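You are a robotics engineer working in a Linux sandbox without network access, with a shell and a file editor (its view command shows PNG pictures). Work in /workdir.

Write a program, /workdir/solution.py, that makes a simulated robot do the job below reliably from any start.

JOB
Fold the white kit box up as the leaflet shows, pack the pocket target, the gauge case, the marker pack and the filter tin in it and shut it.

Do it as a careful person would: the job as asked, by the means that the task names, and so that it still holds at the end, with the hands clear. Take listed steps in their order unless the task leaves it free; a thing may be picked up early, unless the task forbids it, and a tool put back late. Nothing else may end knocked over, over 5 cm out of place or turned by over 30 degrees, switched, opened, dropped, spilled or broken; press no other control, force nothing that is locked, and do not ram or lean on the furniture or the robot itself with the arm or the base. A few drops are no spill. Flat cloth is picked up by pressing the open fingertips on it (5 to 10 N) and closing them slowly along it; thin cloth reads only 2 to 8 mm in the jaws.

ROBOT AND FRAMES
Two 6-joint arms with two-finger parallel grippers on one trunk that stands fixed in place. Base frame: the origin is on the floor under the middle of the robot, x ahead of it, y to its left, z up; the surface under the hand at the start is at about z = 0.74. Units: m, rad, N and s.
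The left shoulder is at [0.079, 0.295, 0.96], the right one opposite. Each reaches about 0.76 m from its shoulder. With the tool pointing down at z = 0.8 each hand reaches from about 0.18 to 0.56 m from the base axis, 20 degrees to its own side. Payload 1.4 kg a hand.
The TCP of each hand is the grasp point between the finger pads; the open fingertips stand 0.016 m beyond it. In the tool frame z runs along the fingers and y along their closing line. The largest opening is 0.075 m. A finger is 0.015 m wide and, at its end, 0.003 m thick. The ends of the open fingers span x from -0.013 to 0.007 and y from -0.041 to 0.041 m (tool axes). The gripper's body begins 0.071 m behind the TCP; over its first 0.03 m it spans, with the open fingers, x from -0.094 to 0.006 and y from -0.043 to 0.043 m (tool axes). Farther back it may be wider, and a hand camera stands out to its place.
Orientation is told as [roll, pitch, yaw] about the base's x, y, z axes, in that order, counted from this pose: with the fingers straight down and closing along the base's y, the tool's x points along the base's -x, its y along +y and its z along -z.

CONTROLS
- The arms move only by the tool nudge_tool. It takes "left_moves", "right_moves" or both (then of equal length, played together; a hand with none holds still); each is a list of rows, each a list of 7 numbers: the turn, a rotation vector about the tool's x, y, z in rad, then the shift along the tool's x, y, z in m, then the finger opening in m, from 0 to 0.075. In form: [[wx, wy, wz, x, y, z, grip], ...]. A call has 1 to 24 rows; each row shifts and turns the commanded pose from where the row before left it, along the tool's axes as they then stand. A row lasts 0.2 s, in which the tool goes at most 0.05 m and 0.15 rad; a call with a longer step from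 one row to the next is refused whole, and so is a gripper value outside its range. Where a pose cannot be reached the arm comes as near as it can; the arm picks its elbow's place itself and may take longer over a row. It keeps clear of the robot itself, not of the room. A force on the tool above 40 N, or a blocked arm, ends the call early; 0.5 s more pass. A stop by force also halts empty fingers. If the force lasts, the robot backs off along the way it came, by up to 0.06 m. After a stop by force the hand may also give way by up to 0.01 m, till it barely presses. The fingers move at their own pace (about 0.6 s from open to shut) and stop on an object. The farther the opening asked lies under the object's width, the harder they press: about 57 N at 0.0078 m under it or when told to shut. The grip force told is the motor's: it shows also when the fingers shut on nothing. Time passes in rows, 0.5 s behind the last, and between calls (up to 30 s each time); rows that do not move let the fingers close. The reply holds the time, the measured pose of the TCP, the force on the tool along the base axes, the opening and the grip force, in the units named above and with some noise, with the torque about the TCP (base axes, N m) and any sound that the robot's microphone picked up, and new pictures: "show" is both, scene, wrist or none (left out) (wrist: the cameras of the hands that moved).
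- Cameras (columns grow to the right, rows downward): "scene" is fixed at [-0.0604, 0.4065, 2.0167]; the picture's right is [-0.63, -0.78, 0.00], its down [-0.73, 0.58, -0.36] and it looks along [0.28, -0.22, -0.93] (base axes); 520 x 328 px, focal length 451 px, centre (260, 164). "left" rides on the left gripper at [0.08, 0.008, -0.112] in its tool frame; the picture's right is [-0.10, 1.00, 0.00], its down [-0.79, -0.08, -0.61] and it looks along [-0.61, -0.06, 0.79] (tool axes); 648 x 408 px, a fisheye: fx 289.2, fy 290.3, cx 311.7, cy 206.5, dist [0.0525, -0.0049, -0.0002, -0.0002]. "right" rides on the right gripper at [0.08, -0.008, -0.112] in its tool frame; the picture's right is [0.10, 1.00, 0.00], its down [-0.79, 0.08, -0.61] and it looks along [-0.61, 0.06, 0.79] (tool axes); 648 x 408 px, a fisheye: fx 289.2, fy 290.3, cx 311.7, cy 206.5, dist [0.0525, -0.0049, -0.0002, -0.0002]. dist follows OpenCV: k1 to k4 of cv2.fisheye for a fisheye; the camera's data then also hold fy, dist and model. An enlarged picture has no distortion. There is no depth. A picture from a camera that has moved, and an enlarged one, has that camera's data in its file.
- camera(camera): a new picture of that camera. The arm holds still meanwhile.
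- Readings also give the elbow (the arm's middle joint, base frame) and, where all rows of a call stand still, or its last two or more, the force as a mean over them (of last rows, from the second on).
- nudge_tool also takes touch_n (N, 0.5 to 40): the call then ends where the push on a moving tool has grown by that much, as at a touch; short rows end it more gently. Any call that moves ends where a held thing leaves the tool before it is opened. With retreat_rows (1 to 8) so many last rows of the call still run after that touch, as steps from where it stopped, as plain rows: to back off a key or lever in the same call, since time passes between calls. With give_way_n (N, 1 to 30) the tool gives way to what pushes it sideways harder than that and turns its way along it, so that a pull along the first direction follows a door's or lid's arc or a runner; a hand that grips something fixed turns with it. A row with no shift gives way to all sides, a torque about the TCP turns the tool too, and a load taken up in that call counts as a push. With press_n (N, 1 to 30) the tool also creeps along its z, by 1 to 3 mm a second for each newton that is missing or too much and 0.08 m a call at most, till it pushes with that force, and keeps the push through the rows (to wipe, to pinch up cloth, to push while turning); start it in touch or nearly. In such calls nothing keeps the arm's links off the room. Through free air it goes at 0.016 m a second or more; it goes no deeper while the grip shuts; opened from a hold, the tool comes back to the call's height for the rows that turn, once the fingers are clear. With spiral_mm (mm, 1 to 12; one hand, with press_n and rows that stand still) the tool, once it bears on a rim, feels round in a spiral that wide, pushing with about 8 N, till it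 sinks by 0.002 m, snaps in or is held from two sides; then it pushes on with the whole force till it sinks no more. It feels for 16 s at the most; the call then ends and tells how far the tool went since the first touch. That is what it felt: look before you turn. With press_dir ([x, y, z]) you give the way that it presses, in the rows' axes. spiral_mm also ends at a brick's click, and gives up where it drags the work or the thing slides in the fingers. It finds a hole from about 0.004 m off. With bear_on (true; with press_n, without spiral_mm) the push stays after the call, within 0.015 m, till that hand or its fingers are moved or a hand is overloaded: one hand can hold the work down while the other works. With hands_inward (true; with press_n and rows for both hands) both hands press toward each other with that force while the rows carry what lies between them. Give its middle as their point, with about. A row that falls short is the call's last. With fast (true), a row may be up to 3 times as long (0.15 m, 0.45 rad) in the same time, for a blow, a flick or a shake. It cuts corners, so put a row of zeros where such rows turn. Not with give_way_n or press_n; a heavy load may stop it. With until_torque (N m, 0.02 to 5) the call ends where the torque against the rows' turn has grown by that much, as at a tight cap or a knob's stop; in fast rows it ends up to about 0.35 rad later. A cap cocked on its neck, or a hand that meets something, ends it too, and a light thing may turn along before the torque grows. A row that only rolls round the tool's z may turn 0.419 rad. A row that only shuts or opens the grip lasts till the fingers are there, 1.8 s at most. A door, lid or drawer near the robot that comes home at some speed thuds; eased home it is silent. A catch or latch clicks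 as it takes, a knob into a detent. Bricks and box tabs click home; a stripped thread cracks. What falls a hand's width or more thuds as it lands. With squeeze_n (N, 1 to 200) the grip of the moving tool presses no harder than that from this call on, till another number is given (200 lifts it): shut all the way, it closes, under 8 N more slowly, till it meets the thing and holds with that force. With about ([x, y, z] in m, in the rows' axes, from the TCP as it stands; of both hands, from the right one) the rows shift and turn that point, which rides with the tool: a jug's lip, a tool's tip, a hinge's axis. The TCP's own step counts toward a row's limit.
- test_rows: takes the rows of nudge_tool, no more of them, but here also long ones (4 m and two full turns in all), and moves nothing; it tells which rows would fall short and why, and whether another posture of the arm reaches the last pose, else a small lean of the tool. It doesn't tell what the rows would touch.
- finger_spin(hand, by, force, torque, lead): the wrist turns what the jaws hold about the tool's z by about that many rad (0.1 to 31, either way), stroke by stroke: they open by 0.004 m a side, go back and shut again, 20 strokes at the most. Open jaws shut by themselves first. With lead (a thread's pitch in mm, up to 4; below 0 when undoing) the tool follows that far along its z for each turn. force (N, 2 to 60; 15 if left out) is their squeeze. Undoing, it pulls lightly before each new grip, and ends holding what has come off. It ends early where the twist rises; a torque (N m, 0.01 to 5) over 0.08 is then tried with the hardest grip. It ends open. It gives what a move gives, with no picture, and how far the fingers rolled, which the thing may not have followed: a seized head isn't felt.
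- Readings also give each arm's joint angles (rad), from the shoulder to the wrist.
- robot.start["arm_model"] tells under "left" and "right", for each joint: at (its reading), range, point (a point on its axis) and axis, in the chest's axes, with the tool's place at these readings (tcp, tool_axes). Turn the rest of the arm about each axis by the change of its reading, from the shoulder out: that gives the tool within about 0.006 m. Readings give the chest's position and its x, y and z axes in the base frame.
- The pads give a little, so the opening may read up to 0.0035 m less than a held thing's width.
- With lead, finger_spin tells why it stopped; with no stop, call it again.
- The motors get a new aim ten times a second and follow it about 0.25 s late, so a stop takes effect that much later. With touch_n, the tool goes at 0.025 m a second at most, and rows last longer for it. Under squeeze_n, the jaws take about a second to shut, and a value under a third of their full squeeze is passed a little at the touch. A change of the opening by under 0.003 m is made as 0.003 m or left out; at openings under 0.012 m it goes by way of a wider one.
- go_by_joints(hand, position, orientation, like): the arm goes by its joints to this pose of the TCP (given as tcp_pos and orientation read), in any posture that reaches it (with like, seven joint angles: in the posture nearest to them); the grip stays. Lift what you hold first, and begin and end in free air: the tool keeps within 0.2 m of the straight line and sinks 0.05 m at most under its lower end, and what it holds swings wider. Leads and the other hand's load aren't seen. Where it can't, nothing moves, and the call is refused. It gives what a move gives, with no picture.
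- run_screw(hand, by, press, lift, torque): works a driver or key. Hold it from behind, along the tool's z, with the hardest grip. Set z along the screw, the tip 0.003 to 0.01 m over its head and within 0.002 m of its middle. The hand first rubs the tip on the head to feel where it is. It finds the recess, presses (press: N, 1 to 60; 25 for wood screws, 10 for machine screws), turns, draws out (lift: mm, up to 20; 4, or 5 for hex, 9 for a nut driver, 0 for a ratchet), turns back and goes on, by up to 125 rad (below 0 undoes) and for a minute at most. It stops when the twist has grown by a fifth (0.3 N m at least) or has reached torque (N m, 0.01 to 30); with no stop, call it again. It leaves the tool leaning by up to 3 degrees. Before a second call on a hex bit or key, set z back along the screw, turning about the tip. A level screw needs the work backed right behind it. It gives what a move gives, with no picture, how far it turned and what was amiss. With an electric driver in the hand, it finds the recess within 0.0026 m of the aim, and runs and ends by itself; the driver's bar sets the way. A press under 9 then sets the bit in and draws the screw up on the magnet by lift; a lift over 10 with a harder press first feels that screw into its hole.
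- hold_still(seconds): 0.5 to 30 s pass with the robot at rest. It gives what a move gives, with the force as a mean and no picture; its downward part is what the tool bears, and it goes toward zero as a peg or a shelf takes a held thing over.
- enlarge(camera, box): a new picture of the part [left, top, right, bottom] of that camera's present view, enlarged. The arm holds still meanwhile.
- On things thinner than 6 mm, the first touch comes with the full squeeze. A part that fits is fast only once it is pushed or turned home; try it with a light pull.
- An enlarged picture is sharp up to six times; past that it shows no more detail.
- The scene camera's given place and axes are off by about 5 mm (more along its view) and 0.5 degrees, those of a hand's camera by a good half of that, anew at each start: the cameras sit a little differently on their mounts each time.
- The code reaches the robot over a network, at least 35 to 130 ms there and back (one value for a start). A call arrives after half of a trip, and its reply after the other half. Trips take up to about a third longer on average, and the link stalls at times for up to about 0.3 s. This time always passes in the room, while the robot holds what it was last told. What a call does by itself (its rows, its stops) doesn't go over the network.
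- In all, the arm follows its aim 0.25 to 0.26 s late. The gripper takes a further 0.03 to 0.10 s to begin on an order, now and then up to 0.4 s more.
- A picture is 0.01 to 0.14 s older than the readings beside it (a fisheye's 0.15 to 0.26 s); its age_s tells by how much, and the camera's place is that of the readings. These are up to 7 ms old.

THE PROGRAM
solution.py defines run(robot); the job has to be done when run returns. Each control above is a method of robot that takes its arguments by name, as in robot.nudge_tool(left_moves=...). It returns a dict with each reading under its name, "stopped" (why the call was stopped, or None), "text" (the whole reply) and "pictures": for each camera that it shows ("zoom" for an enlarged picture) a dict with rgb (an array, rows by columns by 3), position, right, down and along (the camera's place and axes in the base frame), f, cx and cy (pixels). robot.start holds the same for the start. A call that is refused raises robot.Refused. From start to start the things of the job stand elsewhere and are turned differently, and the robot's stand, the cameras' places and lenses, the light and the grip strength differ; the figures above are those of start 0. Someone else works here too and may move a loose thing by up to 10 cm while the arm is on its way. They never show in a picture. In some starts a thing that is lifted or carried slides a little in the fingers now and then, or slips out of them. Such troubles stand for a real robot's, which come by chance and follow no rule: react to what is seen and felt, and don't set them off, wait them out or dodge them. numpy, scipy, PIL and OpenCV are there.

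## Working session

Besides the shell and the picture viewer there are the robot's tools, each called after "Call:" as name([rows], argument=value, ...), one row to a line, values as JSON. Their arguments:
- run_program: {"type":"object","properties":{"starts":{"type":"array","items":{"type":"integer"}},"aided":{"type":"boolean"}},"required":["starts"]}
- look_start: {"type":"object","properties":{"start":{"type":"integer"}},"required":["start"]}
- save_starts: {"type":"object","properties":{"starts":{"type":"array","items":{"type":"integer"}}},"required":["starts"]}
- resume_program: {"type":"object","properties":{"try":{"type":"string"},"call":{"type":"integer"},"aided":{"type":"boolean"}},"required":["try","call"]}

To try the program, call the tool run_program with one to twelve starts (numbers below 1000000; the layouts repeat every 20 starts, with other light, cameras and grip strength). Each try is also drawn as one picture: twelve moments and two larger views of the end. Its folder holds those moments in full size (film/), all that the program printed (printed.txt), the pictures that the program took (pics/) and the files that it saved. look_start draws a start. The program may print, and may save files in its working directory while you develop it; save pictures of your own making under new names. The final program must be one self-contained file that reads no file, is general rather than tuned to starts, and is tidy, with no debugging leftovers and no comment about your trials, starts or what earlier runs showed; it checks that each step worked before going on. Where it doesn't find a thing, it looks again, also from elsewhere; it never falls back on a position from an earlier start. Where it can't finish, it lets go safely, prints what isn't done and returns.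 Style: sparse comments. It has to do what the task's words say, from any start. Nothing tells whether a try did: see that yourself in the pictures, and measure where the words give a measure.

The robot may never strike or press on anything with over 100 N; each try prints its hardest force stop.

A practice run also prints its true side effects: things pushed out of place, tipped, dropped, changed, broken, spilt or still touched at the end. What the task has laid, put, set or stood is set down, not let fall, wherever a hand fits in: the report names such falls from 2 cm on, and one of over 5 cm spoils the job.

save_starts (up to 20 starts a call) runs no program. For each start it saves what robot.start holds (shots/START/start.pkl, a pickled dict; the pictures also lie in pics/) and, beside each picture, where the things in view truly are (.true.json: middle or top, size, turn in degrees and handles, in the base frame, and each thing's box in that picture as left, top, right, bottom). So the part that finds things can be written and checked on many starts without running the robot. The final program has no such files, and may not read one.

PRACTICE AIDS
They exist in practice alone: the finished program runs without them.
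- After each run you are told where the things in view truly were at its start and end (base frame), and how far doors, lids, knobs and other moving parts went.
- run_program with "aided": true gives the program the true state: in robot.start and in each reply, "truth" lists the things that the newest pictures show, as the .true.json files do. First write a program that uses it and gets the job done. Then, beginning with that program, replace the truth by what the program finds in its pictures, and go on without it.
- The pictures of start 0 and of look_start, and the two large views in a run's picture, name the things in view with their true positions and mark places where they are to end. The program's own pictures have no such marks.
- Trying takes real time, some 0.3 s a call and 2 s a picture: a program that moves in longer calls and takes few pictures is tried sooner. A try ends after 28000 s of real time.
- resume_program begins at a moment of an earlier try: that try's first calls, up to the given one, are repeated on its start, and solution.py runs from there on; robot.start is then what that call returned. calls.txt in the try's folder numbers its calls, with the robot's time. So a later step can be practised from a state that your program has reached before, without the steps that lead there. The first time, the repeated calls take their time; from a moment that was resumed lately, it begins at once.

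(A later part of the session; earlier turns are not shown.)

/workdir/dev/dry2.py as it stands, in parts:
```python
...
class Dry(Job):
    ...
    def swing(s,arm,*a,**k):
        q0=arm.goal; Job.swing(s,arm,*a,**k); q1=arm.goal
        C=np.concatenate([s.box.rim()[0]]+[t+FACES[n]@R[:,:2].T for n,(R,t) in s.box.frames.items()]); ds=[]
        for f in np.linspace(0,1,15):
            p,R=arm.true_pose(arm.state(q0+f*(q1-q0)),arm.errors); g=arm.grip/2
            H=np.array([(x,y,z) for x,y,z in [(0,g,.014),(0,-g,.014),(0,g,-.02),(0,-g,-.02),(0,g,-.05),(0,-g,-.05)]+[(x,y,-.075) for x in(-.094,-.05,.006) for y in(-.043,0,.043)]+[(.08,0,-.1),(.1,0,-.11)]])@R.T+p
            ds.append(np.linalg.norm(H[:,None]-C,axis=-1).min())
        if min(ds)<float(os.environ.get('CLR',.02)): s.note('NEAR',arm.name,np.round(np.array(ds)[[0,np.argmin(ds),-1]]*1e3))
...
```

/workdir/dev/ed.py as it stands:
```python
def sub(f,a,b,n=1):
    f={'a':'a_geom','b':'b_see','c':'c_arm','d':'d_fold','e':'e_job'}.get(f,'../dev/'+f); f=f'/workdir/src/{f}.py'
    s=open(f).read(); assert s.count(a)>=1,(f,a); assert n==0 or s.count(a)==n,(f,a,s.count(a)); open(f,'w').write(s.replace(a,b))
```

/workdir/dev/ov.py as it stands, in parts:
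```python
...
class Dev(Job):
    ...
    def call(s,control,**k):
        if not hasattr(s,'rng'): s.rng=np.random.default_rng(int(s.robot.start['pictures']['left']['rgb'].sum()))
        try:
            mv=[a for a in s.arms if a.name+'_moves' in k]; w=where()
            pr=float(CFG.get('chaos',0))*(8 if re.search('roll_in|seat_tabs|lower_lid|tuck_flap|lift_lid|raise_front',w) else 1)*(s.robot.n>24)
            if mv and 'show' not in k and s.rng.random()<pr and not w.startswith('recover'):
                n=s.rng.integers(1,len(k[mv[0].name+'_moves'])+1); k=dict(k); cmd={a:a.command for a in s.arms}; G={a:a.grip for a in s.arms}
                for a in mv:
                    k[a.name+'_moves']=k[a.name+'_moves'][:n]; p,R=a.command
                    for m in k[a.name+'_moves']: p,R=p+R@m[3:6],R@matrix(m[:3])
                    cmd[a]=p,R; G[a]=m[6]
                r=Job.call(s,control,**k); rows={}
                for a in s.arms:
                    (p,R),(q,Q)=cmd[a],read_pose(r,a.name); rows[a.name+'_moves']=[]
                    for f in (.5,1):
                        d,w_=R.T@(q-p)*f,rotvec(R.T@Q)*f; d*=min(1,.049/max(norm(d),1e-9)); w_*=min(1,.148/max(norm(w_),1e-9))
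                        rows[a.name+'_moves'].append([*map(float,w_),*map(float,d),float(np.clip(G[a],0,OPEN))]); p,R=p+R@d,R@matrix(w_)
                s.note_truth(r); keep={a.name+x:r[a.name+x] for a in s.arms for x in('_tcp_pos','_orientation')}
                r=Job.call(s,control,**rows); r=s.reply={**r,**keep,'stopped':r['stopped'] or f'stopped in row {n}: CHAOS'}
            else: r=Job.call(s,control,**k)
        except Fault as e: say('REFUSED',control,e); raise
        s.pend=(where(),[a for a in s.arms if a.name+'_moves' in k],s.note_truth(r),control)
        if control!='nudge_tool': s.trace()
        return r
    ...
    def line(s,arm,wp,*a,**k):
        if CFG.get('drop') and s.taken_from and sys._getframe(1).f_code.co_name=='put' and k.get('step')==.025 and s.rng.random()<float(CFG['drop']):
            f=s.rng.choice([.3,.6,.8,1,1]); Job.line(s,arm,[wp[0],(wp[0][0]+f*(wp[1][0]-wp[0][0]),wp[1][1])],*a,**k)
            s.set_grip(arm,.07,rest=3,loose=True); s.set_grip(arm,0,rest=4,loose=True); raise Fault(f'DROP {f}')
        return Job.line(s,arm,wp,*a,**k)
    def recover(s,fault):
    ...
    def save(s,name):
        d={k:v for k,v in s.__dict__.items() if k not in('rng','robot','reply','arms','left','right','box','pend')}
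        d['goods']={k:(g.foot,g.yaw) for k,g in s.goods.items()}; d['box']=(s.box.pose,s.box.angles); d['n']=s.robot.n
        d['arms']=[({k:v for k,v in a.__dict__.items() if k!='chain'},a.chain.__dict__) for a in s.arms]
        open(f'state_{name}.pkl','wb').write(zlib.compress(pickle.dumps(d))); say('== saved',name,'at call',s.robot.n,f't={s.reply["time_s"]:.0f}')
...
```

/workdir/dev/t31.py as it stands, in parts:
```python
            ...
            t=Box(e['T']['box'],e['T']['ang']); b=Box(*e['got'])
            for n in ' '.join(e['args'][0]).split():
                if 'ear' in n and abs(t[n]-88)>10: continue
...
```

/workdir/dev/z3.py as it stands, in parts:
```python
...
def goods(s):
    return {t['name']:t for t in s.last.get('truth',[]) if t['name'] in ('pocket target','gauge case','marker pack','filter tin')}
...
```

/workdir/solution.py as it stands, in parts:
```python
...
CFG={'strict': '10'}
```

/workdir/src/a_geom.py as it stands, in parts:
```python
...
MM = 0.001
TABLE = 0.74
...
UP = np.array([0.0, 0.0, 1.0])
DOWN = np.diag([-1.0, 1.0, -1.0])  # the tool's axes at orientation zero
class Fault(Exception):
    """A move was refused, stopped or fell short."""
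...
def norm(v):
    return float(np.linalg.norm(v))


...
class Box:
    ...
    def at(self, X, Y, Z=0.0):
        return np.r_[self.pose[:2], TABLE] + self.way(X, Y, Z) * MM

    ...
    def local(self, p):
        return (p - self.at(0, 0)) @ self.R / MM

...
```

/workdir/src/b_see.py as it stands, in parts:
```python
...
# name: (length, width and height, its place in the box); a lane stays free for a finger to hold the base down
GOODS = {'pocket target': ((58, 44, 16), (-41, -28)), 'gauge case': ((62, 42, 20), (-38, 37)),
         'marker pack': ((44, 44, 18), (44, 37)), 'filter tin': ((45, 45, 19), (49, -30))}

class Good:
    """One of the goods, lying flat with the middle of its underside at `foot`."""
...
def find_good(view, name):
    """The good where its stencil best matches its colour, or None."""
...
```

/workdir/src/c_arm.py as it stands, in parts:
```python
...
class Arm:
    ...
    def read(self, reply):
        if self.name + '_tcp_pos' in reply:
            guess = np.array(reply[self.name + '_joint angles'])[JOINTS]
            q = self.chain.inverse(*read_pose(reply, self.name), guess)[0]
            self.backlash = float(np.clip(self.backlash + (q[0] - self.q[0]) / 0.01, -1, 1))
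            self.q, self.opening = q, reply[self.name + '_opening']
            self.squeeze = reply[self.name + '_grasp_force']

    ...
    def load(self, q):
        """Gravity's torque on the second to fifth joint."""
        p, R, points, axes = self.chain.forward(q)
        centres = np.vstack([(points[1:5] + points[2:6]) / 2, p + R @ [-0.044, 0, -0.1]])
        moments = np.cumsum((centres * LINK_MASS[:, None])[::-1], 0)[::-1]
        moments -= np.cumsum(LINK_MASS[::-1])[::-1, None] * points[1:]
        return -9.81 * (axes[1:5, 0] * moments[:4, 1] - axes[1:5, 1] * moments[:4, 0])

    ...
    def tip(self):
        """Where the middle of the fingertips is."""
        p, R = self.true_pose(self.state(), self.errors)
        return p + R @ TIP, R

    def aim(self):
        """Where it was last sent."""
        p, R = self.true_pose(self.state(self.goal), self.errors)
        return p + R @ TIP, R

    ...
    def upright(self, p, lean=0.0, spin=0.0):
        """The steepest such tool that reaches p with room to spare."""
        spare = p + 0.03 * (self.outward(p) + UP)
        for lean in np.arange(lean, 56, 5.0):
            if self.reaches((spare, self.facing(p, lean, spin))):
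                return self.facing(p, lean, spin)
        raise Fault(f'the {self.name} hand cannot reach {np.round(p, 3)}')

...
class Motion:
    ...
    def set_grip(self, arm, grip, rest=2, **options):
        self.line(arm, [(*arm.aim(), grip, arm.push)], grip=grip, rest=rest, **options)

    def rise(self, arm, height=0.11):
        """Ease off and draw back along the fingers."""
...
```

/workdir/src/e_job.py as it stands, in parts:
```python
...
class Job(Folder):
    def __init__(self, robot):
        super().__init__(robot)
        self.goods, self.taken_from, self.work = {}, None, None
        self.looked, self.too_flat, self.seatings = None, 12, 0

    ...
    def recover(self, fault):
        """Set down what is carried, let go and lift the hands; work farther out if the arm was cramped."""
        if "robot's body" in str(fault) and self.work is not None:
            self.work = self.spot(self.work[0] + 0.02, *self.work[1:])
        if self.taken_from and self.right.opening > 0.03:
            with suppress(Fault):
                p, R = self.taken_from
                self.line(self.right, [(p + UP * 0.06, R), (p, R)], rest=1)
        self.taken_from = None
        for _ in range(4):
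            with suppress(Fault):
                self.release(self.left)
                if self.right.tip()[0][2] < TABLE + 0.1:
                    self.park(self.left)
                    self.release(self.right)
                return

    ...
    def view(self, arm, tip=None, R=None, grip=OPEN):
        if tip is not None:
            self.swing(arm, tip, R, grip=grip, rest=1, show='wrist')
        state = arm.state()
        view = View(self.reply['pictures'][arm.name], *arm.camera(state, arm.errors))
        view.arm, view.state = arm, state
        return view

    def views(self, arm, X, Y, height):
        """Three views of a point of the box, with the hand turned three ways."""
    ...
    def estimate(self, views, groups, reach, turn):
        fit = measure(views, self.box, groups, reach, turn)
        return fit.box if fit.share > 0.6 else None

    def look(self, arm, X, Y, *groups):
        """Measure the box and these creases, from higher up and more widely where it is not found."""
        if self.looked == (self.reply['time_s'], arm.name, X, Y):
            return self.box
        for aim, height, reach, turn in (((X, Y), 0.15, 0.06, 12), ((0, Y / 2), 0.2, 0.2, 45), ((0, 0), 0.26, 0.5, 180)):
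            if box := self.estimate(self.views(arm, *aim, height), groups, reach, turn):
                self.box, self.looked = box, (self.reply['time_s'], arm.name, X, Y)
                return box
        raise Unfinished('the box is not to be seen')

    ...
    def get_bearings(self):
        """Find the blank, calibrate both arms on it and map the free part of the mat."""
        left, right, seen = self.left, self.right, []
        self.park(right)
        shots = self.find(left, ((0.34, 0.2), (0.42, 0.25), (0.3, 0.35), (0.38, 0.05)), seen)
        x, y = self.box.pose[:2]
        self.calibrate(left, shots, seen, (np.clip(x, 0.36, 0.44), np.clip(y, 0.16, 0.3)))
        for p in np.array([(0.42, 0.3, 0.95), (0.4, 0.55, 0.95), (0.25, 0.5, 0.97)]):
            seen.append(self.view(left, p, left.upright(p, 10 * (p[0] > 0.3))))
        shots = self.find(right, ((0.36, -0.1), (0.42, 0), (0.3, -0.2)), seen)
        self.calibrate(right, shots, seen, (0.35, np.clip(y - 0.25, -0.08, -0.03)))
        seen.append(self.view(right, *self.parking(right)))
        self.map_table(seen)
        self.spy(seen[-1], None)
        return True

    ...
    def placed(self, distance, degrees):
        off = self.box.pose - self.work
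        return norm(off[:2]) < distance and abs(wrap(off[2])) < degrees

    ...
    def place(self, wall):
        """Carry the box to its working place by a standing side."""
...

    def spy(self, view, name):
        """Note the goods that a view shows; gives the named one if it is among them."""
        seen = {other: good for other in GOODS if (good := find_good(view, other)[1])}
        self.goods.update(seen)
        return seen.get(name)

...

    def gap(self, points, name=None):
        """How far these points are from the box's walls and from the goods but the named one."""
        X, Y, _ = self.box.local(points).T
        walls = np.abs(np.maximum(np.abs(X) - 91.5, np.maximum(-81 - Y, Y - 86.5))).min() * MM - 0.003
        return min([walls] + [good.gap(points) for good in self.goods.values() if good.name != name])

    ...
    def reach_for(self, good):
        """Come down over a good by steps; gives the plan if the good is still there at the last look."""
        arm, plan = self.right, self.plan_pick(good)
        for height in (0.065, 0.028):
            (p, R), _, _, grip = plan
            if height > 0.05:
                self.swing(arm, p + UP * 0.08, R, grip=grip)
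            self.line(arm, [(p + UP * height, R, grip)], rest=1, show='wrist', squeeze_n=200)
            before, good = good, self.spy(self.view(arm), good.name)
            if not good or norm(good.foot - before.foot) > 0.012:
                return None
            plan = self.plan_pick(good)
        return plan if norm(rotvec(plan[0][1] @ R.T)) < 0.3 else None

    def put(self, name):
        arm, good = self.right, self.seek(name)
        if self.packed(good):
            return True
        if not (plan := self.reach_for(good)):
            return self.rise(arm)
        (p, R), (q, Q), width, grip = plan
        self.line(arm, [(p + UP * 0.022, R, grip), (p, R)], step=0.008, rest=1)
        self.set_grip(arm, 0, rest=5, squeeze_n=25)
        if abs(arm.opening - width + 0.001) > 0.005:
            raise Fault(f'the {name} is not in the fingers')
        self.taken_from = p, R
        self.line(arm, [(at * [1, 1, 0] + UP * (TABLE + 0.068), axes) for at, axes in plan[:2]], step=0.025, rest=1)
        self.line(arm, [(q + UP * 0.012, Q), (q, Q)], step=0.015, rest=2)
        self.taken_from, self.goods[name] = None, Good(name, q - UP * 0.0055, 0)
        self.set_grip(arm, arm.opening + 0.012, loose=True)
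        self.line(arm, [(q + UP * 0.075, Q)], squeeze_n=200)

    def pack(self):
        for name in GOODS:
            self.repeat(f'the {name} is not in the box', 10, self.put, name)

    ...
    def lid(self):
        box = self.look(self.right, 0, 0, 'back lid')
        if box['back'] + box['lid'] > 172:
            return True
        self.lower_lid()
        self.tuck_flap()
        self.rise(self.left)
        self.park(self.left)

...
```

```bash
cd /workdir/dev && python3 br.py 109 '!|\{' | cut -c1-330 | head -60; echo; sed -n '/== saved back_wall/,$p' ../runs/109_start124/say.txt | cut -c1-210 | head -70
```

```text
10:58:10
## 109_start126
  sides@154  leve !3240N:leverr3 leve 50:sideR=17; take carr flat 67:sideR=79; crus 80:sideR=97; carr 92:sideR=91; leve 104:sideL=7; leve 116:sideL=20; take flat !123blkO:flattenr6 129:sideL=75; crus 142:sideL=96; carr 154:sideL=91;
  END ok wingR=97 flap=85 lid=94 wingL=94 top=83 inner=96
## 109_start122
  sides@142  leve 39:sideR=14; take carr flat 56:sideR=84; crus 68:sideR=93; carr leve 92:sideL=12; leve 104:sideL=18; take flat !111blkO:flattenr6 117:sideL=77; crus 130:sideL=94; carr 142:sideL=91;
  END ok wingR=93 lid=95 flap=85
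## 109_start130
  sides@144  leve 39:sideR=19; take carr flat 58:sideR=74; crus 70:sideR=90; carr leve 94:sideL=9; leve 106:sideL=16; take flat !113blkO:flattenr6 119:sideL=76; crus 132:sideL=95; carr 144:sideL=91;
  front_wall@310  leve !21640N:leverr2 228:inner=12; leve take 252:inner=8; leve 264:inner=13; take rais 282:front=46 inner=42 sideL=85; roll seat CLICK@301 306:inner=99 sideL=89;
  lid_creases@469  leve 342:wingR=8; leve 354:wingR=17; take leve 378:wingR=21; take flat 393:wingR=91; leve 405:wingL=20; take !40940N:taker5 carr take flat 443:wingL=92; leve 455:flap=20; take over 469:flap=67;
  END ok lid=95 flap=85 top=82 inner=97
## 109_start124
  sides@165  leve 39:sideR=16; take 50:sideR=31; take carr flat 68:sideR=79; crus 80:sideR=93; carr leve !9740N:leverr2 leve 115:sideL=8; leve !121blkO:leverr6 127:sideL=15; take flat !134blkO:flattenr6 140:sideL=76; crus 153:sideL=94; carr 165:sideL=91;
    !442slip:putr16 449 gauge  None ; 450 gauge  None ; 451 gauge  None ; 452 gauge  None ; 453 gauge  None ; 454 gauge  None ; 455 gauge  None ;
     END FAILED 455 Unfinished('the gauge case is not to be seen') ['pack', 'repeat', 'repeat', 'put', 'seek']
    
## 109_start131
  sides@118  leve 39:sideR=18; take carr flat 56:sideR=86; carr leve 80:sideL=18; take flat !87blkO:flattenr6 93:sideL=77; crus 106:sideL=93; carr
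  lid_creases@336  leve !267blkO:leverr6 273:wingR=18; take flat 286:wingR=96; leve 298:wingL=19; take flat 311:wingL=96; leve 323:flap=21; take over 336:flap=68;
  END ok flap=85 wingR=94 lid=94 wingL=94 top=86 inner=93
## 109_start135
  sides@143  leve 39:sideR=17; take carr flat 56:sideR=81; crus 68:sideR=93; carr leve 92:sideL=9; leve !9940N:leverr1 105:sideL=18; take flat !112blkO:flattenr6 118:sideL=75; crus 131:sideL=94; carr 143:sideL=91;
  END ok wingR=95 flap=85 lid=94 wingL=99
## 109_start134
  sides@106  leve 39:sideL=18; take carr flat !49blkO:flattenr6 55:sideL=77; crus 68:sideL=95; carr 80:sideL=91; leve 92:sideR=19; take flat 106:sideR=90;
  pack@417  !376slip:putr9
  END ok flap=85 wingR=95 lid=95
## 109_start136
  END ok wingR=94 lid=95 flap=85 wingL=93 top=82 inner=97
## 109_start129
  sides@164  leve 39:sideL=8; leve 51:sideL=16; take carr flat !61blkO:flattenr6 67:sideL=76; crus 80:sideL=94; carr 92:sideL=91; leve !9740N:leverr4 leve !10840N:leverr2 leve 126:sideR=17; take flat 140:sideR=79; crus 152:sideR=92; carr
    !471the marker pack is not in the:put 481 markerERR [-9 0 3] 12; !483the marker pack is not in the:put !495the marker pack is not in the:put !507the marker pack is not in the:put 513 markerERR [-1 -2 3] 12; 517 marker None ; 519 markerERR [-1 -1 3] 12; 523 marker None ; 529 marker None ; 531 markerERR [-0 -2 3] 17; 535 marke
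     END FAILED 542 Unfinished('the marker pack is not in the box') ['pack', 'repeat', 'repeat']
    
## 109_start133
  sides@120  leve 39:sideL=18; take carr flat !49blkO:flattenr6 55:sideL=77; crus 68:sideL=94; carr 80:sideL=91; leve 92:sideR=20; take flat 107:sideR=84; crus 120:sideR=96;
  END ok flap=86 wingR=96 lid=94 top=85 inner=94
## 109_start120
  sides@130  leve !3240N:leverr1 leve 50:sideL=17; take 61:sideL=36; take carr flat !72blkO:flattenr6 78:sideL=78; crus 91:sideL=95; carr 103:sideL=91; leve 115:sideR=19; take flat 130:sideR=88;
  pack@448  !430slip:putr4
  END ok back=40 lid=95 wingL=93 wingR=93 flap=85 top=83 inner=96
## 109_start137
  sides@106  leve 39:sideL=14; take carr flat 56:sideL=88; leve !6140N:leverr2 leve 79:sideR=17; take flat 93:sideR=81; crus 106:sideR=96;
  END ok wingR=96 lid=95 top=82 flap=85 inner=97 wingL=94

== saved back_wall at call 422 t=1060
  423 view.swing R[5 -240 150] e[-1 1 -0] F[0 0 -1] w[-0 0 0] o74.9/0   
spy 423 pocket ('[402 -181 743]', 0) ERR [1 1 -1] 0
  424 reach_for.swing   
  425 reach_for.swing R[6 -242 88] e[-1 0 -1] F[0 0 -1] w[-0 0 0] o60.1/0   
  426 put.reach_for R[6 -242 72] e[-1 0 -1] F[0 0 -1] w[-0 0 0] o60.1/0   
spy 426 pocket ('[401 -181 743]', 0) ERR [1 1 -1] 0
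  427 put.reach_for R[5 -243 35] e[-2 -1 -2] F[0 0 -0] w[-0 0 0] o60.1/0   
spy 427 pocket ('[401 -181 743]', 0) ERR [-0 1 -1] 0
  428 pack.put R[3 -243 7] e[-2 -1 -2] F[0 0 -0] w[-0 1 0] o60.1/0   
  429 put.set_grip R[3 -243 5] e[-3 -1 -4] F[0 0 2] w[-0 0 -0] o43.6/21   
  430 pack.put R[-40 -29 66] e[1 -1 -2] F[-0 -0 -0] w[-0 0 -0] o43.6/21 pocke[351 30 812 -91 1]  
  431 pack.put R[-41 -30 6] e[-0 -2 -2] F[0 -0 -0] w[-0 0 -0] o43.6/21 pocke[350 29 753 -91 0]  
  432 put.set_grip R[-41 -30 6] e[-0 -2 -2] F[0 -0 -0] w[-0 0 -0] o55.4/0 pocke[350 29 751 -91 0]  
  433 pack.put R[-41 -29 83] e[0 -1 -1] F[0 -0 -0] w[0 0 -0] o55.4/0   
  434 view.swing R[-40 -29 149] e[1 -1 -1] F[-0 -0 1] w[0 0 -0] o74.6/0   
spy 434 pocket ('[360 33 743]', 0) ERR [2 3 0] 1
  435 view.swing R[5 -316 149] e[0 -0 -1] F[-0 0 0] w[-0 0 0] o74.6/0   
spy 435 gauge  ('[400 -257 743]', 0) ERR [-1 1 -1] 0
  436 reach_for.swing   
  437 reach_for.swing R[4 -317 88] e[-1 2 -1] F[-0 -0 1] w[-0 0 0] o57.8/0   
  438 put.reach_for R[2 -317 72] e[-3 1 -2] F[0 0 1] w[-0 1 0] o57.8/0   
spy 438 gauge  ('[398 -257 743]', 0) ERR [-3 1 -1] 0
  439 put.reach_for R[2 -317 35] e[-2 1 -1] F[-0 -0 1] w[-0 0 0] o57.8/0   
spy 439 gauge  ('[398 -257 743]', 0) ERR [-2 1 -1] 0
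  440 pack.put R[2 -319 7] e[-2 -0 -1] F[0 0 0] w[-0 0 -0] o57.8/0   
  441 put.set_grip R[1 -318 7] e[-3 0 -2] F[-0 0 2] w[-0 0 -0] o41.9/24   
  442 pack.put R[-31 -17 66] e[1 -1 0] F[0 0 0] w[0 0 -0] o4.0/0 pocke[349 31 751 -90 0] gauge[366 -6 777 -90 75]  !! stopped in row 16 (right hand): the held thing left the tool; the commanded pose is now the 
FAULT 442 pack stopped in row 16 (right hand): the held thing left the tool; the commanded pose is now the measured one ['put', 'line', 'line', 'play']
  443 release.rise L[-103 458 271] e[0 -0 -1] F[-0 -0 1] w[-0 -0 -0] o50.2/0   
  444 park.swing   
  445 park.swing L[-102 457 260] e[0 -1 -0] F[-0 0 -0] w[-0 -0 0] o50.2/0   
  446 release.set_grip R[-32 -17 66] e[0 -1 -1] F[-0 -0 0] w[-0 -0 -0] o20.1/0   
  447 release.rise R[-43 -17 123] e[1 0 1] F[0 0 -1] w[-0 -0 0] o20.1/0   
  448 view.swing   
  449 view.swing R[3 -317 150] e[-1 1 -0] F[-0 -0 1] w[-0 -0 -0] o74.9/0   
spy 449 gauge  None 
  450 view.swing R[24 -281 149] e[-1 -0 -1] F[0 -0 0] w[0 0 -0] o74.9/0   
spy 450 gauge  None 
  451 view.swing R[-1 1 148] e[-1 1 -2] F[-0 -1 2] w[0 0 -0] o74.9/0   
spy 451 gauge  None 
  452 view.swing R[-76 -160 148] e[-0 2 -2] F[-0 -0 1] w[-0 -0 0] o74.9/0   
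spy 452 gauge  None 
  453 view.swing R[122 -210 147] e[-3 -0 -3] F[-0 0 1] w[-0 1 -0] o74.9/0   
spy 453 gauge  None 
  454 view.swing R[-75 -423 149] e[-1 -1 -1] F[0 0 1] w[-1 0 0] o74.9/0   
spy 454 gauge  None 
  455 view.swing R[104 -423 149] e[-2 -3 -1] F[0 0 1] w[-0 0 -0] o74.9/0   
spy 455 gauge  None 
END FAILED 455 Unfinished('the gauge case is not to be seen') ['pack', 'repeat', 'repeat', 'put', 'seek']
  456 release.rise L[-103 455 272] e[-1 -0 1] F[0 0 -1] w[0 0 0] o50.2/0   
```

View /workdir/runs/109_start124/film.png

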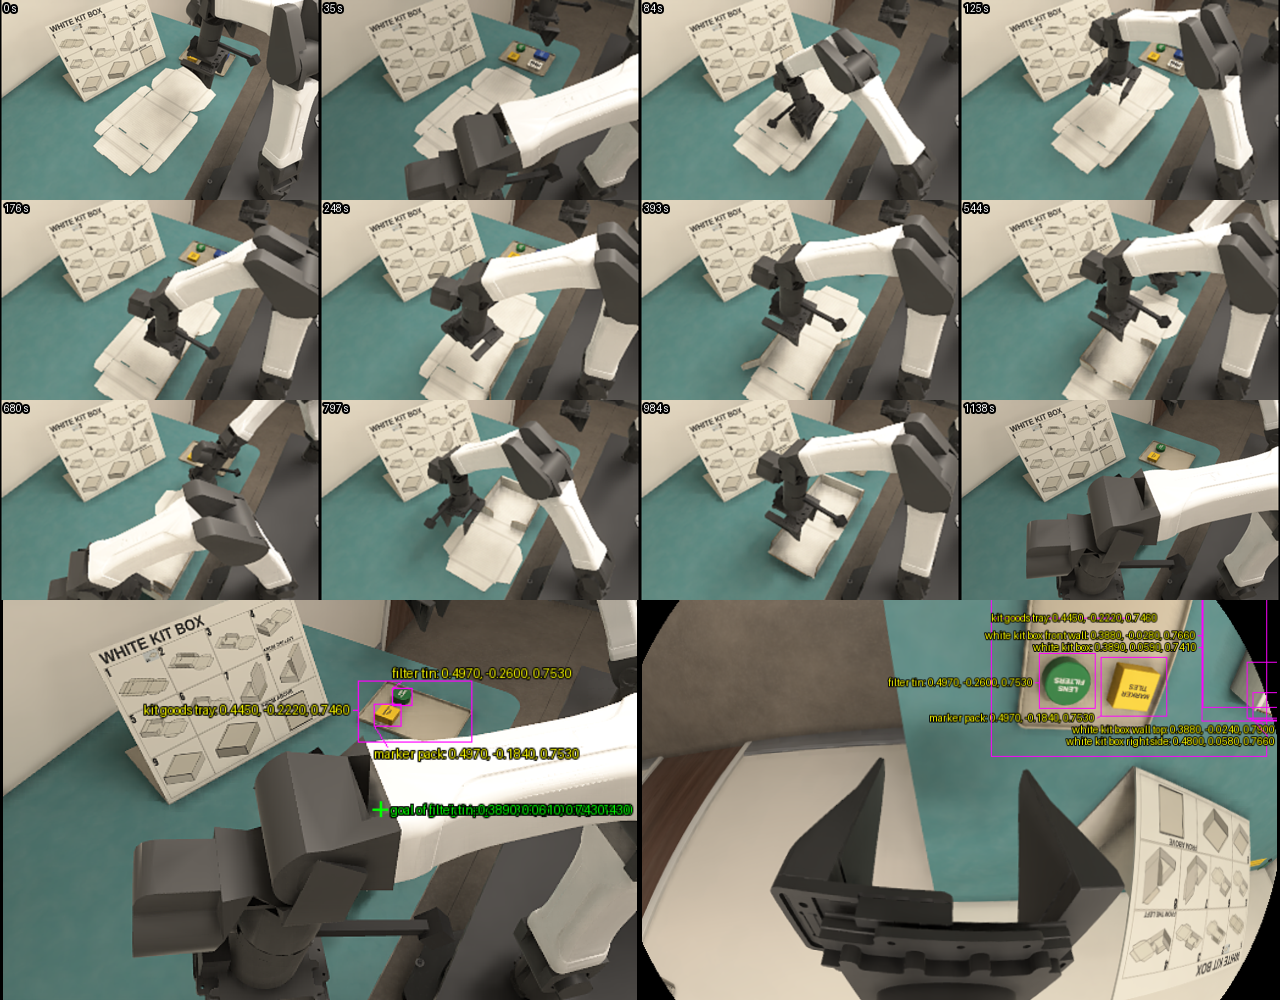

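```bash
cd /workdir/dev && sed -n '/== saved back_wall/,$p' ../runs/109_start129/say.txt | cut -c1-220 | sed -n '26,100p' | grep -v "swing   $"; echo; grep -h -A1 -B1 "left the tool" ../runs/109_start134/say.txt ../runs/109_start120/say.txt ../runs/106_start*/say.txt | grep "put" | grep -v FAULT | cut -c1-200
```

```text
  447 pack.put R[-44 -332 8] e[-1 -1 -1] F[-0 0 2] w[-0 -0 -0] o58.1/0   
  448 put.set_grip R[-44 -332 8] e[-1 -1 -1] F[-1 0 2] w[-0 -0 -0] o41.8/21   
  449 pack.put R[-39 31 60] e[-1 -6 -8] F[-0 -0 3] w[-1 1 -0] o41.8/20 gauge[362 102 807 -92 1]  
  450 pack.put R[-38 36 8] e[0 -1 -0] F[0 0 -2] w[-0 0 -0] o41.8/21 gauge[363 107 753 -92 0]  
  451 put.set_grip R[-37 36 8] e[1 -1 -0] F[0 1 -2] w[-0 0 -0] o53.9/0   
  452 pack.put R[-36 35 82] e[2 -2 -1] F[0 1 -1] w[-0 0 -0] o53.9/0   
  453 view.swing R[-39 37 148] e[-1 -0 -2] F[-0 -0 1] w[-0 0 0] o74.8/0   
spy 453 gauge  ('[358 113 743]', 171) ERR [2 2 -0] -7
  454 view.swing R[58 -251 149] e[-0 -0 -1] F[-0 0 1] w[-0 -0 0] o74.8/0   
spy 454 marker ('[443 -178 743]', 3) ERR [3 2 -1] 3
  456 reach_for.swing R[61 -253 88] e[2 -2 -0] F[-1 0 1] w[-0 -0 -0] o59.8/0   
  457 put.reach_for R[61 -253 74] e[1 -2 0] F[-0 0 1] w[-0 -0 -0] o59.8/0   
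spy 457 marker ('[441 -179 743]', 87) ERR [1 1 -1] -3
  458 put.reach_for R[58 -253 37] e[1 -1 0] F[0 0 -0] w[-0 0 -0] o59.8/0   
spy 458 marker ('[441 -179 743]', 0) ERR [2 1 -1] 0
  459 pack.put R[58 -251 8] e[-0 1 -0] F[-0 -0 0] w[0 -0 0] o59.8/0   
  460 put.set_grip R[58 -251 8] e[-0 1 -0] F[-0 -0 -0] w[-0 -0 0] o43.3/26   
  461 pack.put R[46 28 64] e[2 -9 -4] F[-0 1 -0] w[-2 0 -0] o42.9/22 BOX[378 192 24] pocke[352 145 751 -68 0] gauge[333 211 753 -67 0] marke[447 96 798 -92 2] back=38  
  462 pack.put R[66 34 34] e[22 -3 25] F[-0 2 -6] w[0 -5 -2] o43.1/23 marke[467 100 769 -95 20]  
  463 put.set_grip R[66 34 33] e[22 -3 25] F[-0 2 -6] w[0 -5 -2] o55.0/0 BOX[377 197 25] pocke[352 148 751 -67 0] gauge[333 214 753 -65 0] marke[462 101 749 -90 0]  
  464 pack.put R[50 33 86] e[6 -4 2] F[-0 1 0] w[-0 -0 -0] o55.2/0 inner=99  
  465 view.swing R[44 38 150] e[0 1 0] F[1 1 -2] w[-0 0 0] o75.0/0   
spy 465 marker ('[453 104 743]', 90) ERR [-1 -0 3] 0
  467 reach_for.swing R[63 29 86] e[1 -3 -2] F[-0 0 1] w[-0 0 -0] o60.1/0   
  468 put.reach_for R[62 29 71] e[0 -3 -2] F[-1 -0 2] w[-0 0 -0] o60.1/0   
spy 468 marker ('[450 105 743]', 84) ERR [-5 0 3] -6
  469 put.reach_for R[59 29 41] e[1 -3 5] F[0 1 -1] w[-1 -0 -0] o60.1/0   
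spy 469 marker ('[450 103 743]', 6) ERR [-5 -2 3] 6
  470 pack.put R[68 32 31] e[10 1 23] F[1 1 -4] w[1 -3 -1] o59.6/0 top=78 inner=100  
  471 put.set_grip R[68 31 21] e[10 1 12] F[-0 1 -3] w[1 -3 -1] o0.0/41 marke[463 107 749 -87 0]  
FAULT 471 pack the marker pack is not in the fingers ['put']
  472 release.rise L[-104 440 269] e[-0 -1 -1] F[-0 -0 1] w[-0 -0 -0] o49.9/0   
  474 park.swing L[-103 443 258] e[0 -0 -2] F[-0 -0 1] w[-0 -0 -0] o49.9/0   
  475 release.set_grip R[68 36 21] e[9 5 12] F[0 0 -3] w[1 -2 -0] o20.0/0   
  476 release.rise R[5 26 120] e[-1 -2 -2] F[0 0 -0] w[-0 0 -0] o20.0/0   
  477 view.swing R[57 31 145] e[-1 0 -5] F[-0 -0 1] w[-0 0 -0] o74.6/0   
spy 477 marker ('[453 110 743]', 6) ERR [-2 -0 3] 3
  479 reach_for.swing R[62 36 85] e[1 -2 -3] F[-0 -0 1] w[-0 0 -0] o59.4/0   
  480 put.reach_for R[62 36 72] e[-0 -2 -2] F[-1 -0 1] w[-0 -0 -0] o59.4/0   
spy 480 marker ('[450 112 743]', 6) ERR [-6 1 3] 3
  481 put.reach_for R[63 38 51] e[5 -1 15] F[1 1 -4] w[0 -1 -0] o59.4/0   
spy 481 marker ('[446 111 743]', 15) ERR [-9 0 3] 12
  482 pack.put R[65 43 50] e[10 5 41] F[4 4 -9] w[1 -3 -0] o59.2/0   
  483 put.set_grip R[63 42 21] e[8 4 12] F[-1 0 -1] w[1 -2 -0] o0.0/42 top=76 inner=103  
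FAULT 483 pack the marker pack is not in the fingers ['put']
  484 release.rise L[-104 441 270] e[-0 -1 -0] F[-0 0 0] w[-0 -0 -0] o49.9/0   
  486 park.swing L[-104 443 260] e[-0 -0 -0] F[0 0 -0] w[-0 -0 -0] o49.9/0   
  487 release.set_grip R[63 44 21] e[8 6 13] F[-1 -0 -1] w[2 -2 -0] o20.0/0 marke[464 103 749 -87 0]  
  488 release.rise R[3 26 120] e[0 -0 -2] F[0 0 -1] w[-0 0 0] o20.0/0   
  489 view.swing R[54 39 148] e[-0 1 -2] F[1 1 -1] w[-0 0 0] o74.8/0   
spy 489 marker ('[454 106 743]', 0) ERR [-2 -0 3] -3
  491 reach_for.swing R[63 32 86] e[1 -2 -3] F[-1 -0 2] w[-0 0 -0] o59.6/0   
  492 put.reach_for R[64 33 72] e[1 -1 -2] F[-0 -0 0] w[-0 0 -0] o59.6/0   
spy 492 marker ('[452 108 743]', 0) ERR [-5 1 3] -3
  493 put.reach_for R[63 30 40] e[2 -5 3] F[-0 0 0] w[-0 -0 -1] o59.6/0   
spy 493 marker ('[451 108 743]', 9) ERR [-5 1 3] 6
  494 pack.put R[70 36 31] e[10 0 22] F[0 2 -3] w[1 -2 -1] o59.4/0 top=74 inner=105  
  495 put.set_grip R[68 36 21] e[9 1 12] F[-0 1 -2] w[0 -2 -1] o0.0/7 marke[464 105 749 -86 0]  
FAULT 495 pack the marker pack is not in the fingers ['put']
  496 release.rise L[-105 442 270] e[-0 -0 -1] F[0 0 0] w[-1 0 -0] o49.9/0   
  498 park.swing L[-103 443 259] e[1 0 -1] F[0 0 -0] w[-0 -0 -0] o49.9/0   
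  499 release.set_grip R[68 40 21] e[8 4 12] F[-0 0 -2] w[1 -2 -0] o20.0/0   
  500 release.rise R[5 27 121] e[-1 -1 -1] F[0 -0 -0] w[-0 -0 -0] o20.0/0   
  501 view.swing R[60 38 147] e[0 2 -3] F[-0 -0 0] w[0 0 0] o75.0/0   
spy 501 marker ('[455 107 743]', 0) ERR [-1 -1 3] -4
  503 reach_for.swing R[65 33 87] e[1 -2 -2] F[0 0 -0] w[-0 0 -0] o60.1/0   
  504 put.reach_for R[65 33 72] e[1 -2 -2] F[-0 -0 0] w[-0 -0 -0] o60.1/0   

  375 put.set_grip R[69 -293 8] e[0 -1 -0] F[-1 -0 1] w[-0 -0 -0] o43.6/25   
  376 pack.put R[59 -166 68] e[1 -1 0] F[0 0 0] w[0 0 -0] o0.0/40 marke[432 -147 749 -100 0]  !! stopped in row 9 (right hand): the held thing left the tool; the commanded pose is now the measured one
  429 put.set_grip R[12 -220 8] e[-1 1 -1] F[0 -0 -1] w[-0 0 -0] o44.1/21 filte[397 -158 753 -90 0]  
  430 pack.put R[17 -204 68] e[0 -1 0] F[0 0 0] w[0 0 -0] o9.9/0 filte[395 -152 753 -91 0]  !! stopped in row 4 (right hand): the held thing left the tool; the commanded pose is now the measured one
  368 put.set_grip R[-53 -141 5] e[-2 -1 -3] F[0 -0 3] w[-0 0 0] o43.3/26   
  369 pack.put R[-47 -115 67] e[1 -1 0] F[0 0 0] w[0 -0 -0] o0.0/23 pocke[347 -83 752 -89 0]  !! stopped in row 5 (right hand): the held thing left the tool; the commanded pose is now the measured one
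```

View /workdir/runs/109_start129/film.png

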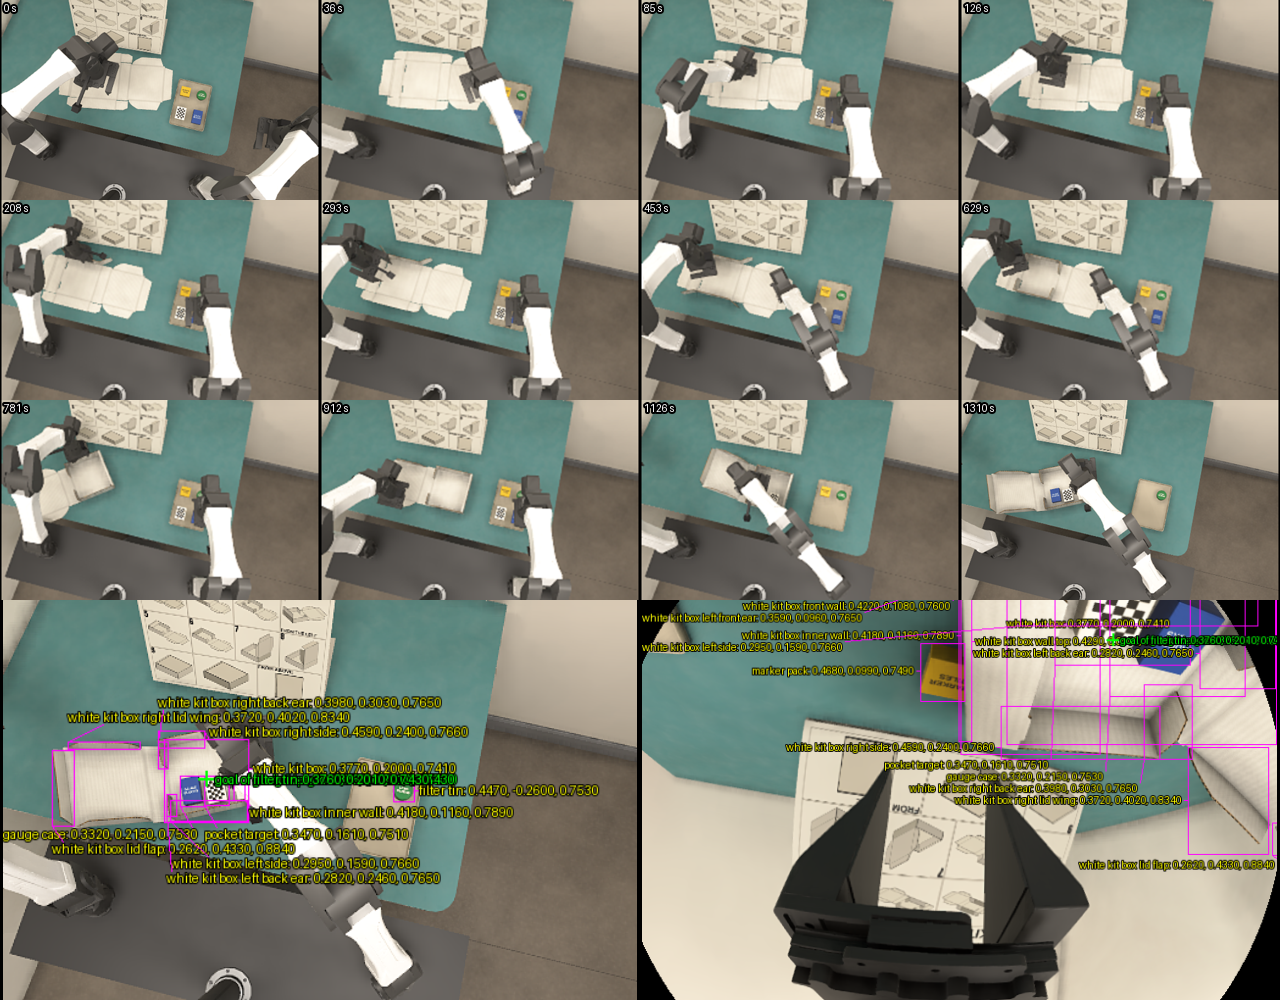

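```bash
cd /workdir && ls runs/109_start124 | head -30; grep -h "DROP" runs/107_start*/say.txt | cut -c1-120; grep -il "let fall" -r runs/10[6-9]* 2>/dev/null | head; ls runs/109_start124/pics | tail -8; cat dev/py; python3 - <<'EOF'
import pickle,cv2,numpy as np
L=pickle.load(open('/workdir/runs/109_start124/log.pkl','rb'))
V=[e for e in L if e['tag']=='view']
ims=[cv2.imdecode(e['pic']['rgb'],1)[:,:,::-1] for e in V if e['n'] in (451,452,434,427)]
cv2.imwrite('/tmp/a.png',np.vstack([np.hstack(ims[:2]),np.hstack(ims[2:4])]))
EOF
```

```text
calls.txt
film
film.png
log.pkl
pics
printed.txt
say.txt
solution.py
state_back_wall.pkl
state_ears.pkl
state_front_wall.pkl
state_lid_creases.pkl
state_sides.pkl
state_survey.pkl
state_turn_round.pkl
FAULT 441 pack DROP 0.3 ['put', 'line']
FAULT 477 pack DROP 0.3 ['put', 'line']
FAULT 676 pack DROP 1.0 ['put', 'line']
FAULT 544 pack DROP 0.3 ['put', 'line']
FAULT 556 pack DROP 1.0 ['put', 'line']
FAULT 592 pack DROP 1.0 ['put', 'line']
FAULT 481 pack DROP 1.0 ['put', 'line']
FAULT 494 pack DROP 1.0 ['put', 'line']
511_right.json
511_right.png
512_right.json
512_right.png
513_right.json
513_right.png
514_right.json
514_right.png
#!/bin/bash
cd /workdir/dev; PYTHONPATH=/workdir/dev:$PYTHONPATH exec python3 "$@"
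```

View /tmp/a.png

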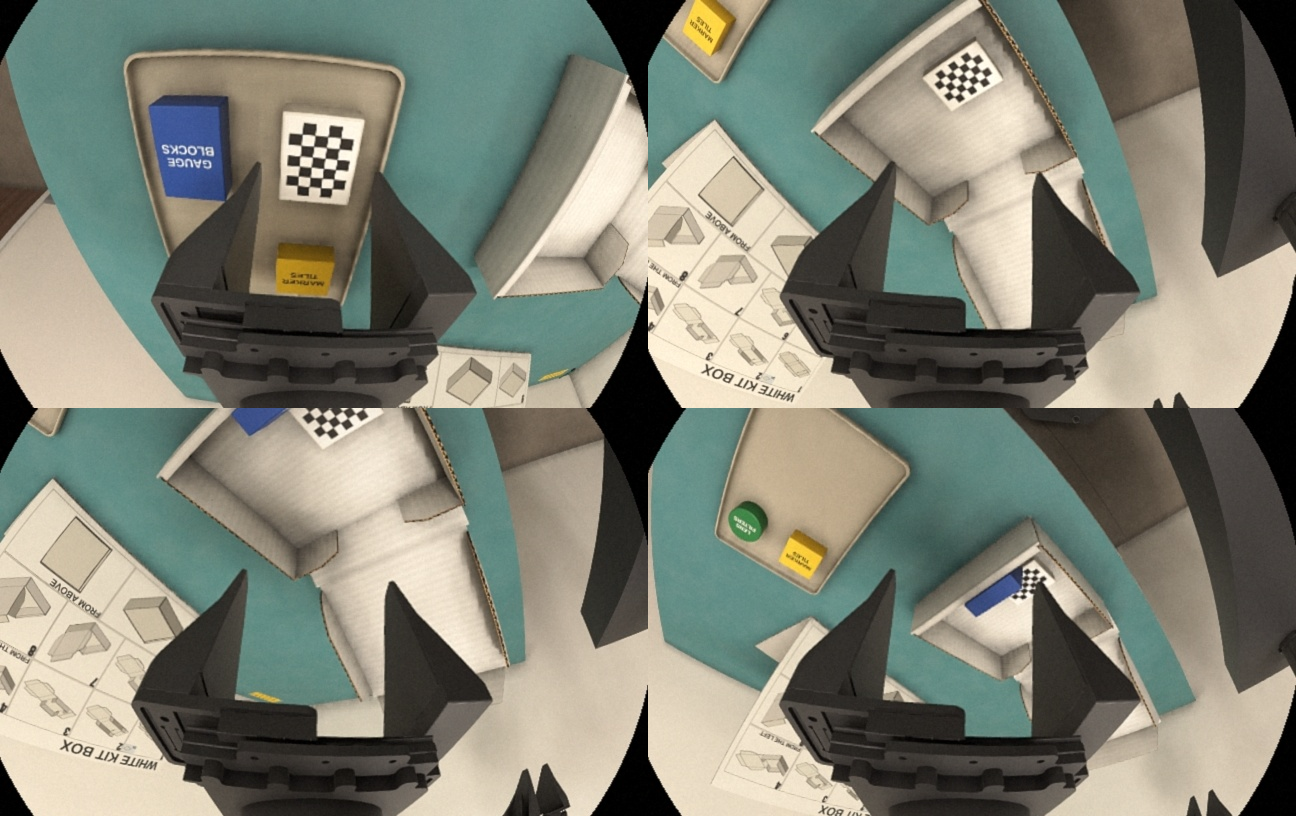

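```bash
cd /workdir/dev && cat > /tmp/e2.py <<'EOF'
from ed import sub
sub('b', """GOODS = {'pocket target': ((58, 44, 16), (-41, -28)), 'gauge case': ((62, 42, 20), (-38, 37)),
         'marker pack': ((44, 44, 18), (44, 37)), 'filter tin': ((45, 45, 19), (49, -30))}""",
"""GOODS = {'pocket target': ((58, 44, 16), (-42, 38)), 'gauge case': ((62, 42, 20), (40, 38)),
         'marker pack': ((44, 44, 18), (-47, -26)), 'filter tin': ((45, 45, 19), (48, -26))}""")
s=open('/workdir/src/e_job.py').read()
a=s.index("    def spy(self"); b=s.index("    def gap(self, points")
s=s[:a]+'''    def spy(self, views, name):
        """Note the goods that these views show; gives the named one if it is among them."""
        best = {other: max((find_good(view, other) for view in views), key=lambda found: found[0])[1] for other in GOODS}
        self.goods.update({other: good for other, good in best.items() if good})
        return best.get(name)

    def seek(self, name):
        """Look for a good where it was last seen, then all over the right hand's part of the table."""
        arm, known = self.right, [self.goods[name].foot[:2]] if name in self.goods else []
        before_box = self.box.at(-20, -160)[:2]
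        for xy in known + [before_box, (0.42, -0.22), (0.3, -0.15), (0.52, -0.15), (0.3, -0.38), (0.5, -0.38)]:
            p = np.r_[xy, TABLE + 0.15]
            if good := self.spy([self.view(arm, p, arm.upright(p, 10))], name):
                return good

    def topple(self, X):
        """Draw the fingertips away from both faces of the front wall, so that a good that leans there lies down."""
        arm, box = self.right, self.box
        R = box.R @ DOWN
        for Y, away in ((-67, 32), (-100, -32)):
            self.swing(arm, box.at(X, Y, 100), R, grip=0)
            for Z in range(66, 29, -6):
                self.line(arm, [(box.at(X, Y, Z), R)], rest=1)
                if box.local(arm.tip()[0])[2] > Z + 3:
                    break
            self.line(arm, [(box.at(X, Y + k * away, Z), R) for k, Z in ((1, 30), (2, 30), (2, 90))], step=0.008)

    def packed(self, good):
        """Whether it lies on the base, clear of where the wings and the flap come down."""
        X, Y, Z = self.box.local(good.outline).T
        return np.abs(X).max() < 81 and -68 < Y.min() and Y.max() < 86 and Z[0] < 10

'''+s[b:]
a=s.index("    def put(self"); b=s.index("    def pack(self)")
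s=s[:a]+'''    def way_in(self, p, R, q, Q, half):
        """Waypoints that stay low, but pass the front wall with enough to spare for a slide in the fingers."""
        (X0, Y0, _), (X, Y, _) = self.box.local(p), self.box.local(q)
        way = [(-125 - half, 46), (-104 - half, 80), (half - 70, 80), (min(Y, half - 58), 46), (Y, 46)]
        way = way[4 if abs(X0) < 91 and abs(Y0) < 83 else 0 if Y0 < way[0][0] else 2:]
        return [(self.box.at(X0, Y0, way[0][1]), R)] + [(self.box.at(X, Y, Z), Q) for Y, Z in way]

    def put(self, name):
        arm = self.right
        self.look(arm, -15, -45)
        if not self.placed(0.05, 15):
            self.place('sideR')
            return False
        good = self.spy(self.seen, name) or self.seek(name)
        if not good:
            return self.topple(GOODS[name][1][0])
        if self.packed(good):
            return True
        if not (plan := self.reach_for(good)):
            return self.rise(arm)
        (p, R), (q, Q), width, grip = plan
        self.line(arm, [(p + UP * 0.022, R, grip), (p, R)], step=0.008, rest=1)
        self.set_grip(arm, 0, rest=5, squeeze_n=25)
        if abs(arm.opening - width + 0.001) > 0.005:
            raise Fault(f'the {name} is not in the fingers')
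        self.taken_from = p, R
        self.line(arm, self.way_in(p, R, q, Q, width / 2 / MM), step=0.025)
        self.line(arm, [(q + UP * 0.012, Q), (q, Q)], step=0.015, rest=2)
        if norm(arm.tip()[0] - q) > 0.016:
            raise Fault(f'the {name} has come down on something')
        self.taken_from, self.goods[name] = None, Good(name, q - UP * 0.0055, 0)
        self.set_grip(arm, arm.opening + 0.012, loose=True)
        self.line(arm, [(q + UP * 0.075, Q)], squeeze_n=200)

'''+s[b:]
open('/workdir/src/e_job.py','w').write(s)
sub('e', "before, good = good, self.spy(self.view(arm), good.name)", "before, good = good, self.spy([self.view(arm)], good.name)")
sub('e', "self.spy(seen[-1], None)", "self.spy(seen[-1:], None)")
sub('e', """            if box := self.estimate(self.views(arm, *aim, height), groups, reach, turn):
""", """            self.seen = self.views(arm, *aim, height)
            if box := self.estimate(self.seen, groups, reach, turn):
""")
sub('e', "self.looked, self.too_flat, self.seatings = None, 12, 0", "self.looked, self.seen, self.too_flat, self.seatings = None, [], 12, 0")
sub('e', """                p, R = self.taken_from
                self.line(self.right, [(p + UP * 0.06, R), (p, R)], rest=1)
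""", """                p, R = self.taken_from
                above = [(np.r_[at[:2], TABLE + 0.08], axes) for at, axes in (self.right.aim(), (p, R))]
                self.line(self.right, above + [(p, R)], rest=1)
""")
sub('e', """        if box['back'] + box['lid'] > 172:
            return True
""", """        if box['back'] + box['lid'] > 172:
            return True
        if not self.placed(0.05, 15) and box['back'] < 60:
            self.place('sideR')
            return False
""")
sub('ov', "if k not in('rng',", "if k not in('seen','rng',")
s=open('ov.py').read()
a=s.index("        if CFG.get('drop') and"); b=s.index("        return Job.line(s,arm,wp,*a,**k)")
s=s[:a]+'''        fr=sys._getframe(1)
        if CFG.get('drop') and s.taken_from and fr.f_code.co_name=='put' and k.get('step')==.025 and fr.f_locals['name'] not in s.__dict__.setdefault('dropped',[]) and s.rng.random()<float(CFG['drop']):
            s.dropped.append(fr.f_locals['name']); X=s.box.local(wp[-1][0])[0]; Y=s.rng.uniform(*eval(CFG.get('ys','-100,-62'))); Q=wp[-1][1]
            Job.line(s,arm,wp[:-3]+[(s.box.at(X,Y,80),Q)],step=.025,rest=2)
            s.set_grip(arm,.07,rest=5,loose=True); s.set_grip(arm,0,rest=4,loose=True); raise Fault(f'DROP {Y:.0f}')
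'''+s[b:]
s=s.replace("if not hasattr(s,'rng'): s.rng=np.random.default_rng(int(s.robot.start['pictures']['left']['rgb'].sum()))","if not hasattr(s,'rng'): s.rng=np.random.default_rng(int(CFG.get('seed',0))+int(1e4*abs(sum(s.robot.start['right_tcp_pos']))))")
s=s.replace("e['args']","e['args']")
open('ov.py','w').write(s)
EOF
PYTHONPATH=. python3 /tmp/e2.py && grep -n "spy\|seen" dry2.py
```

```text
31:        if (a[0],w) not in s.seen: s.seen.add((a[0],w)); print('   ',*a,w)
43:    def find(s,arm,places,seen): s.view(arm,np.r_[places[0],.96],arm.upright(np.r_[places[0],.96])); return [0]
49:    def spy(s,v,name): return s.goods.get(name)
50:    def plan_pick(s,g): r=Job.plan_pick(s,g); s.w=r[2]; s.note('lean',g.name[:4],round(np.degrees(np.arccos(-r[0][1][2,2])))) if os.environ.get('V') else 0; s.seen.clear(); return r
65:    r=R0(); r.start=pickle.load(open(f'/workdir/shots/{n}/start.pkl','rb')); s=Dry(r); s.rng=np.random.default_rng(n); s.seen=set(); s.faults=0
```

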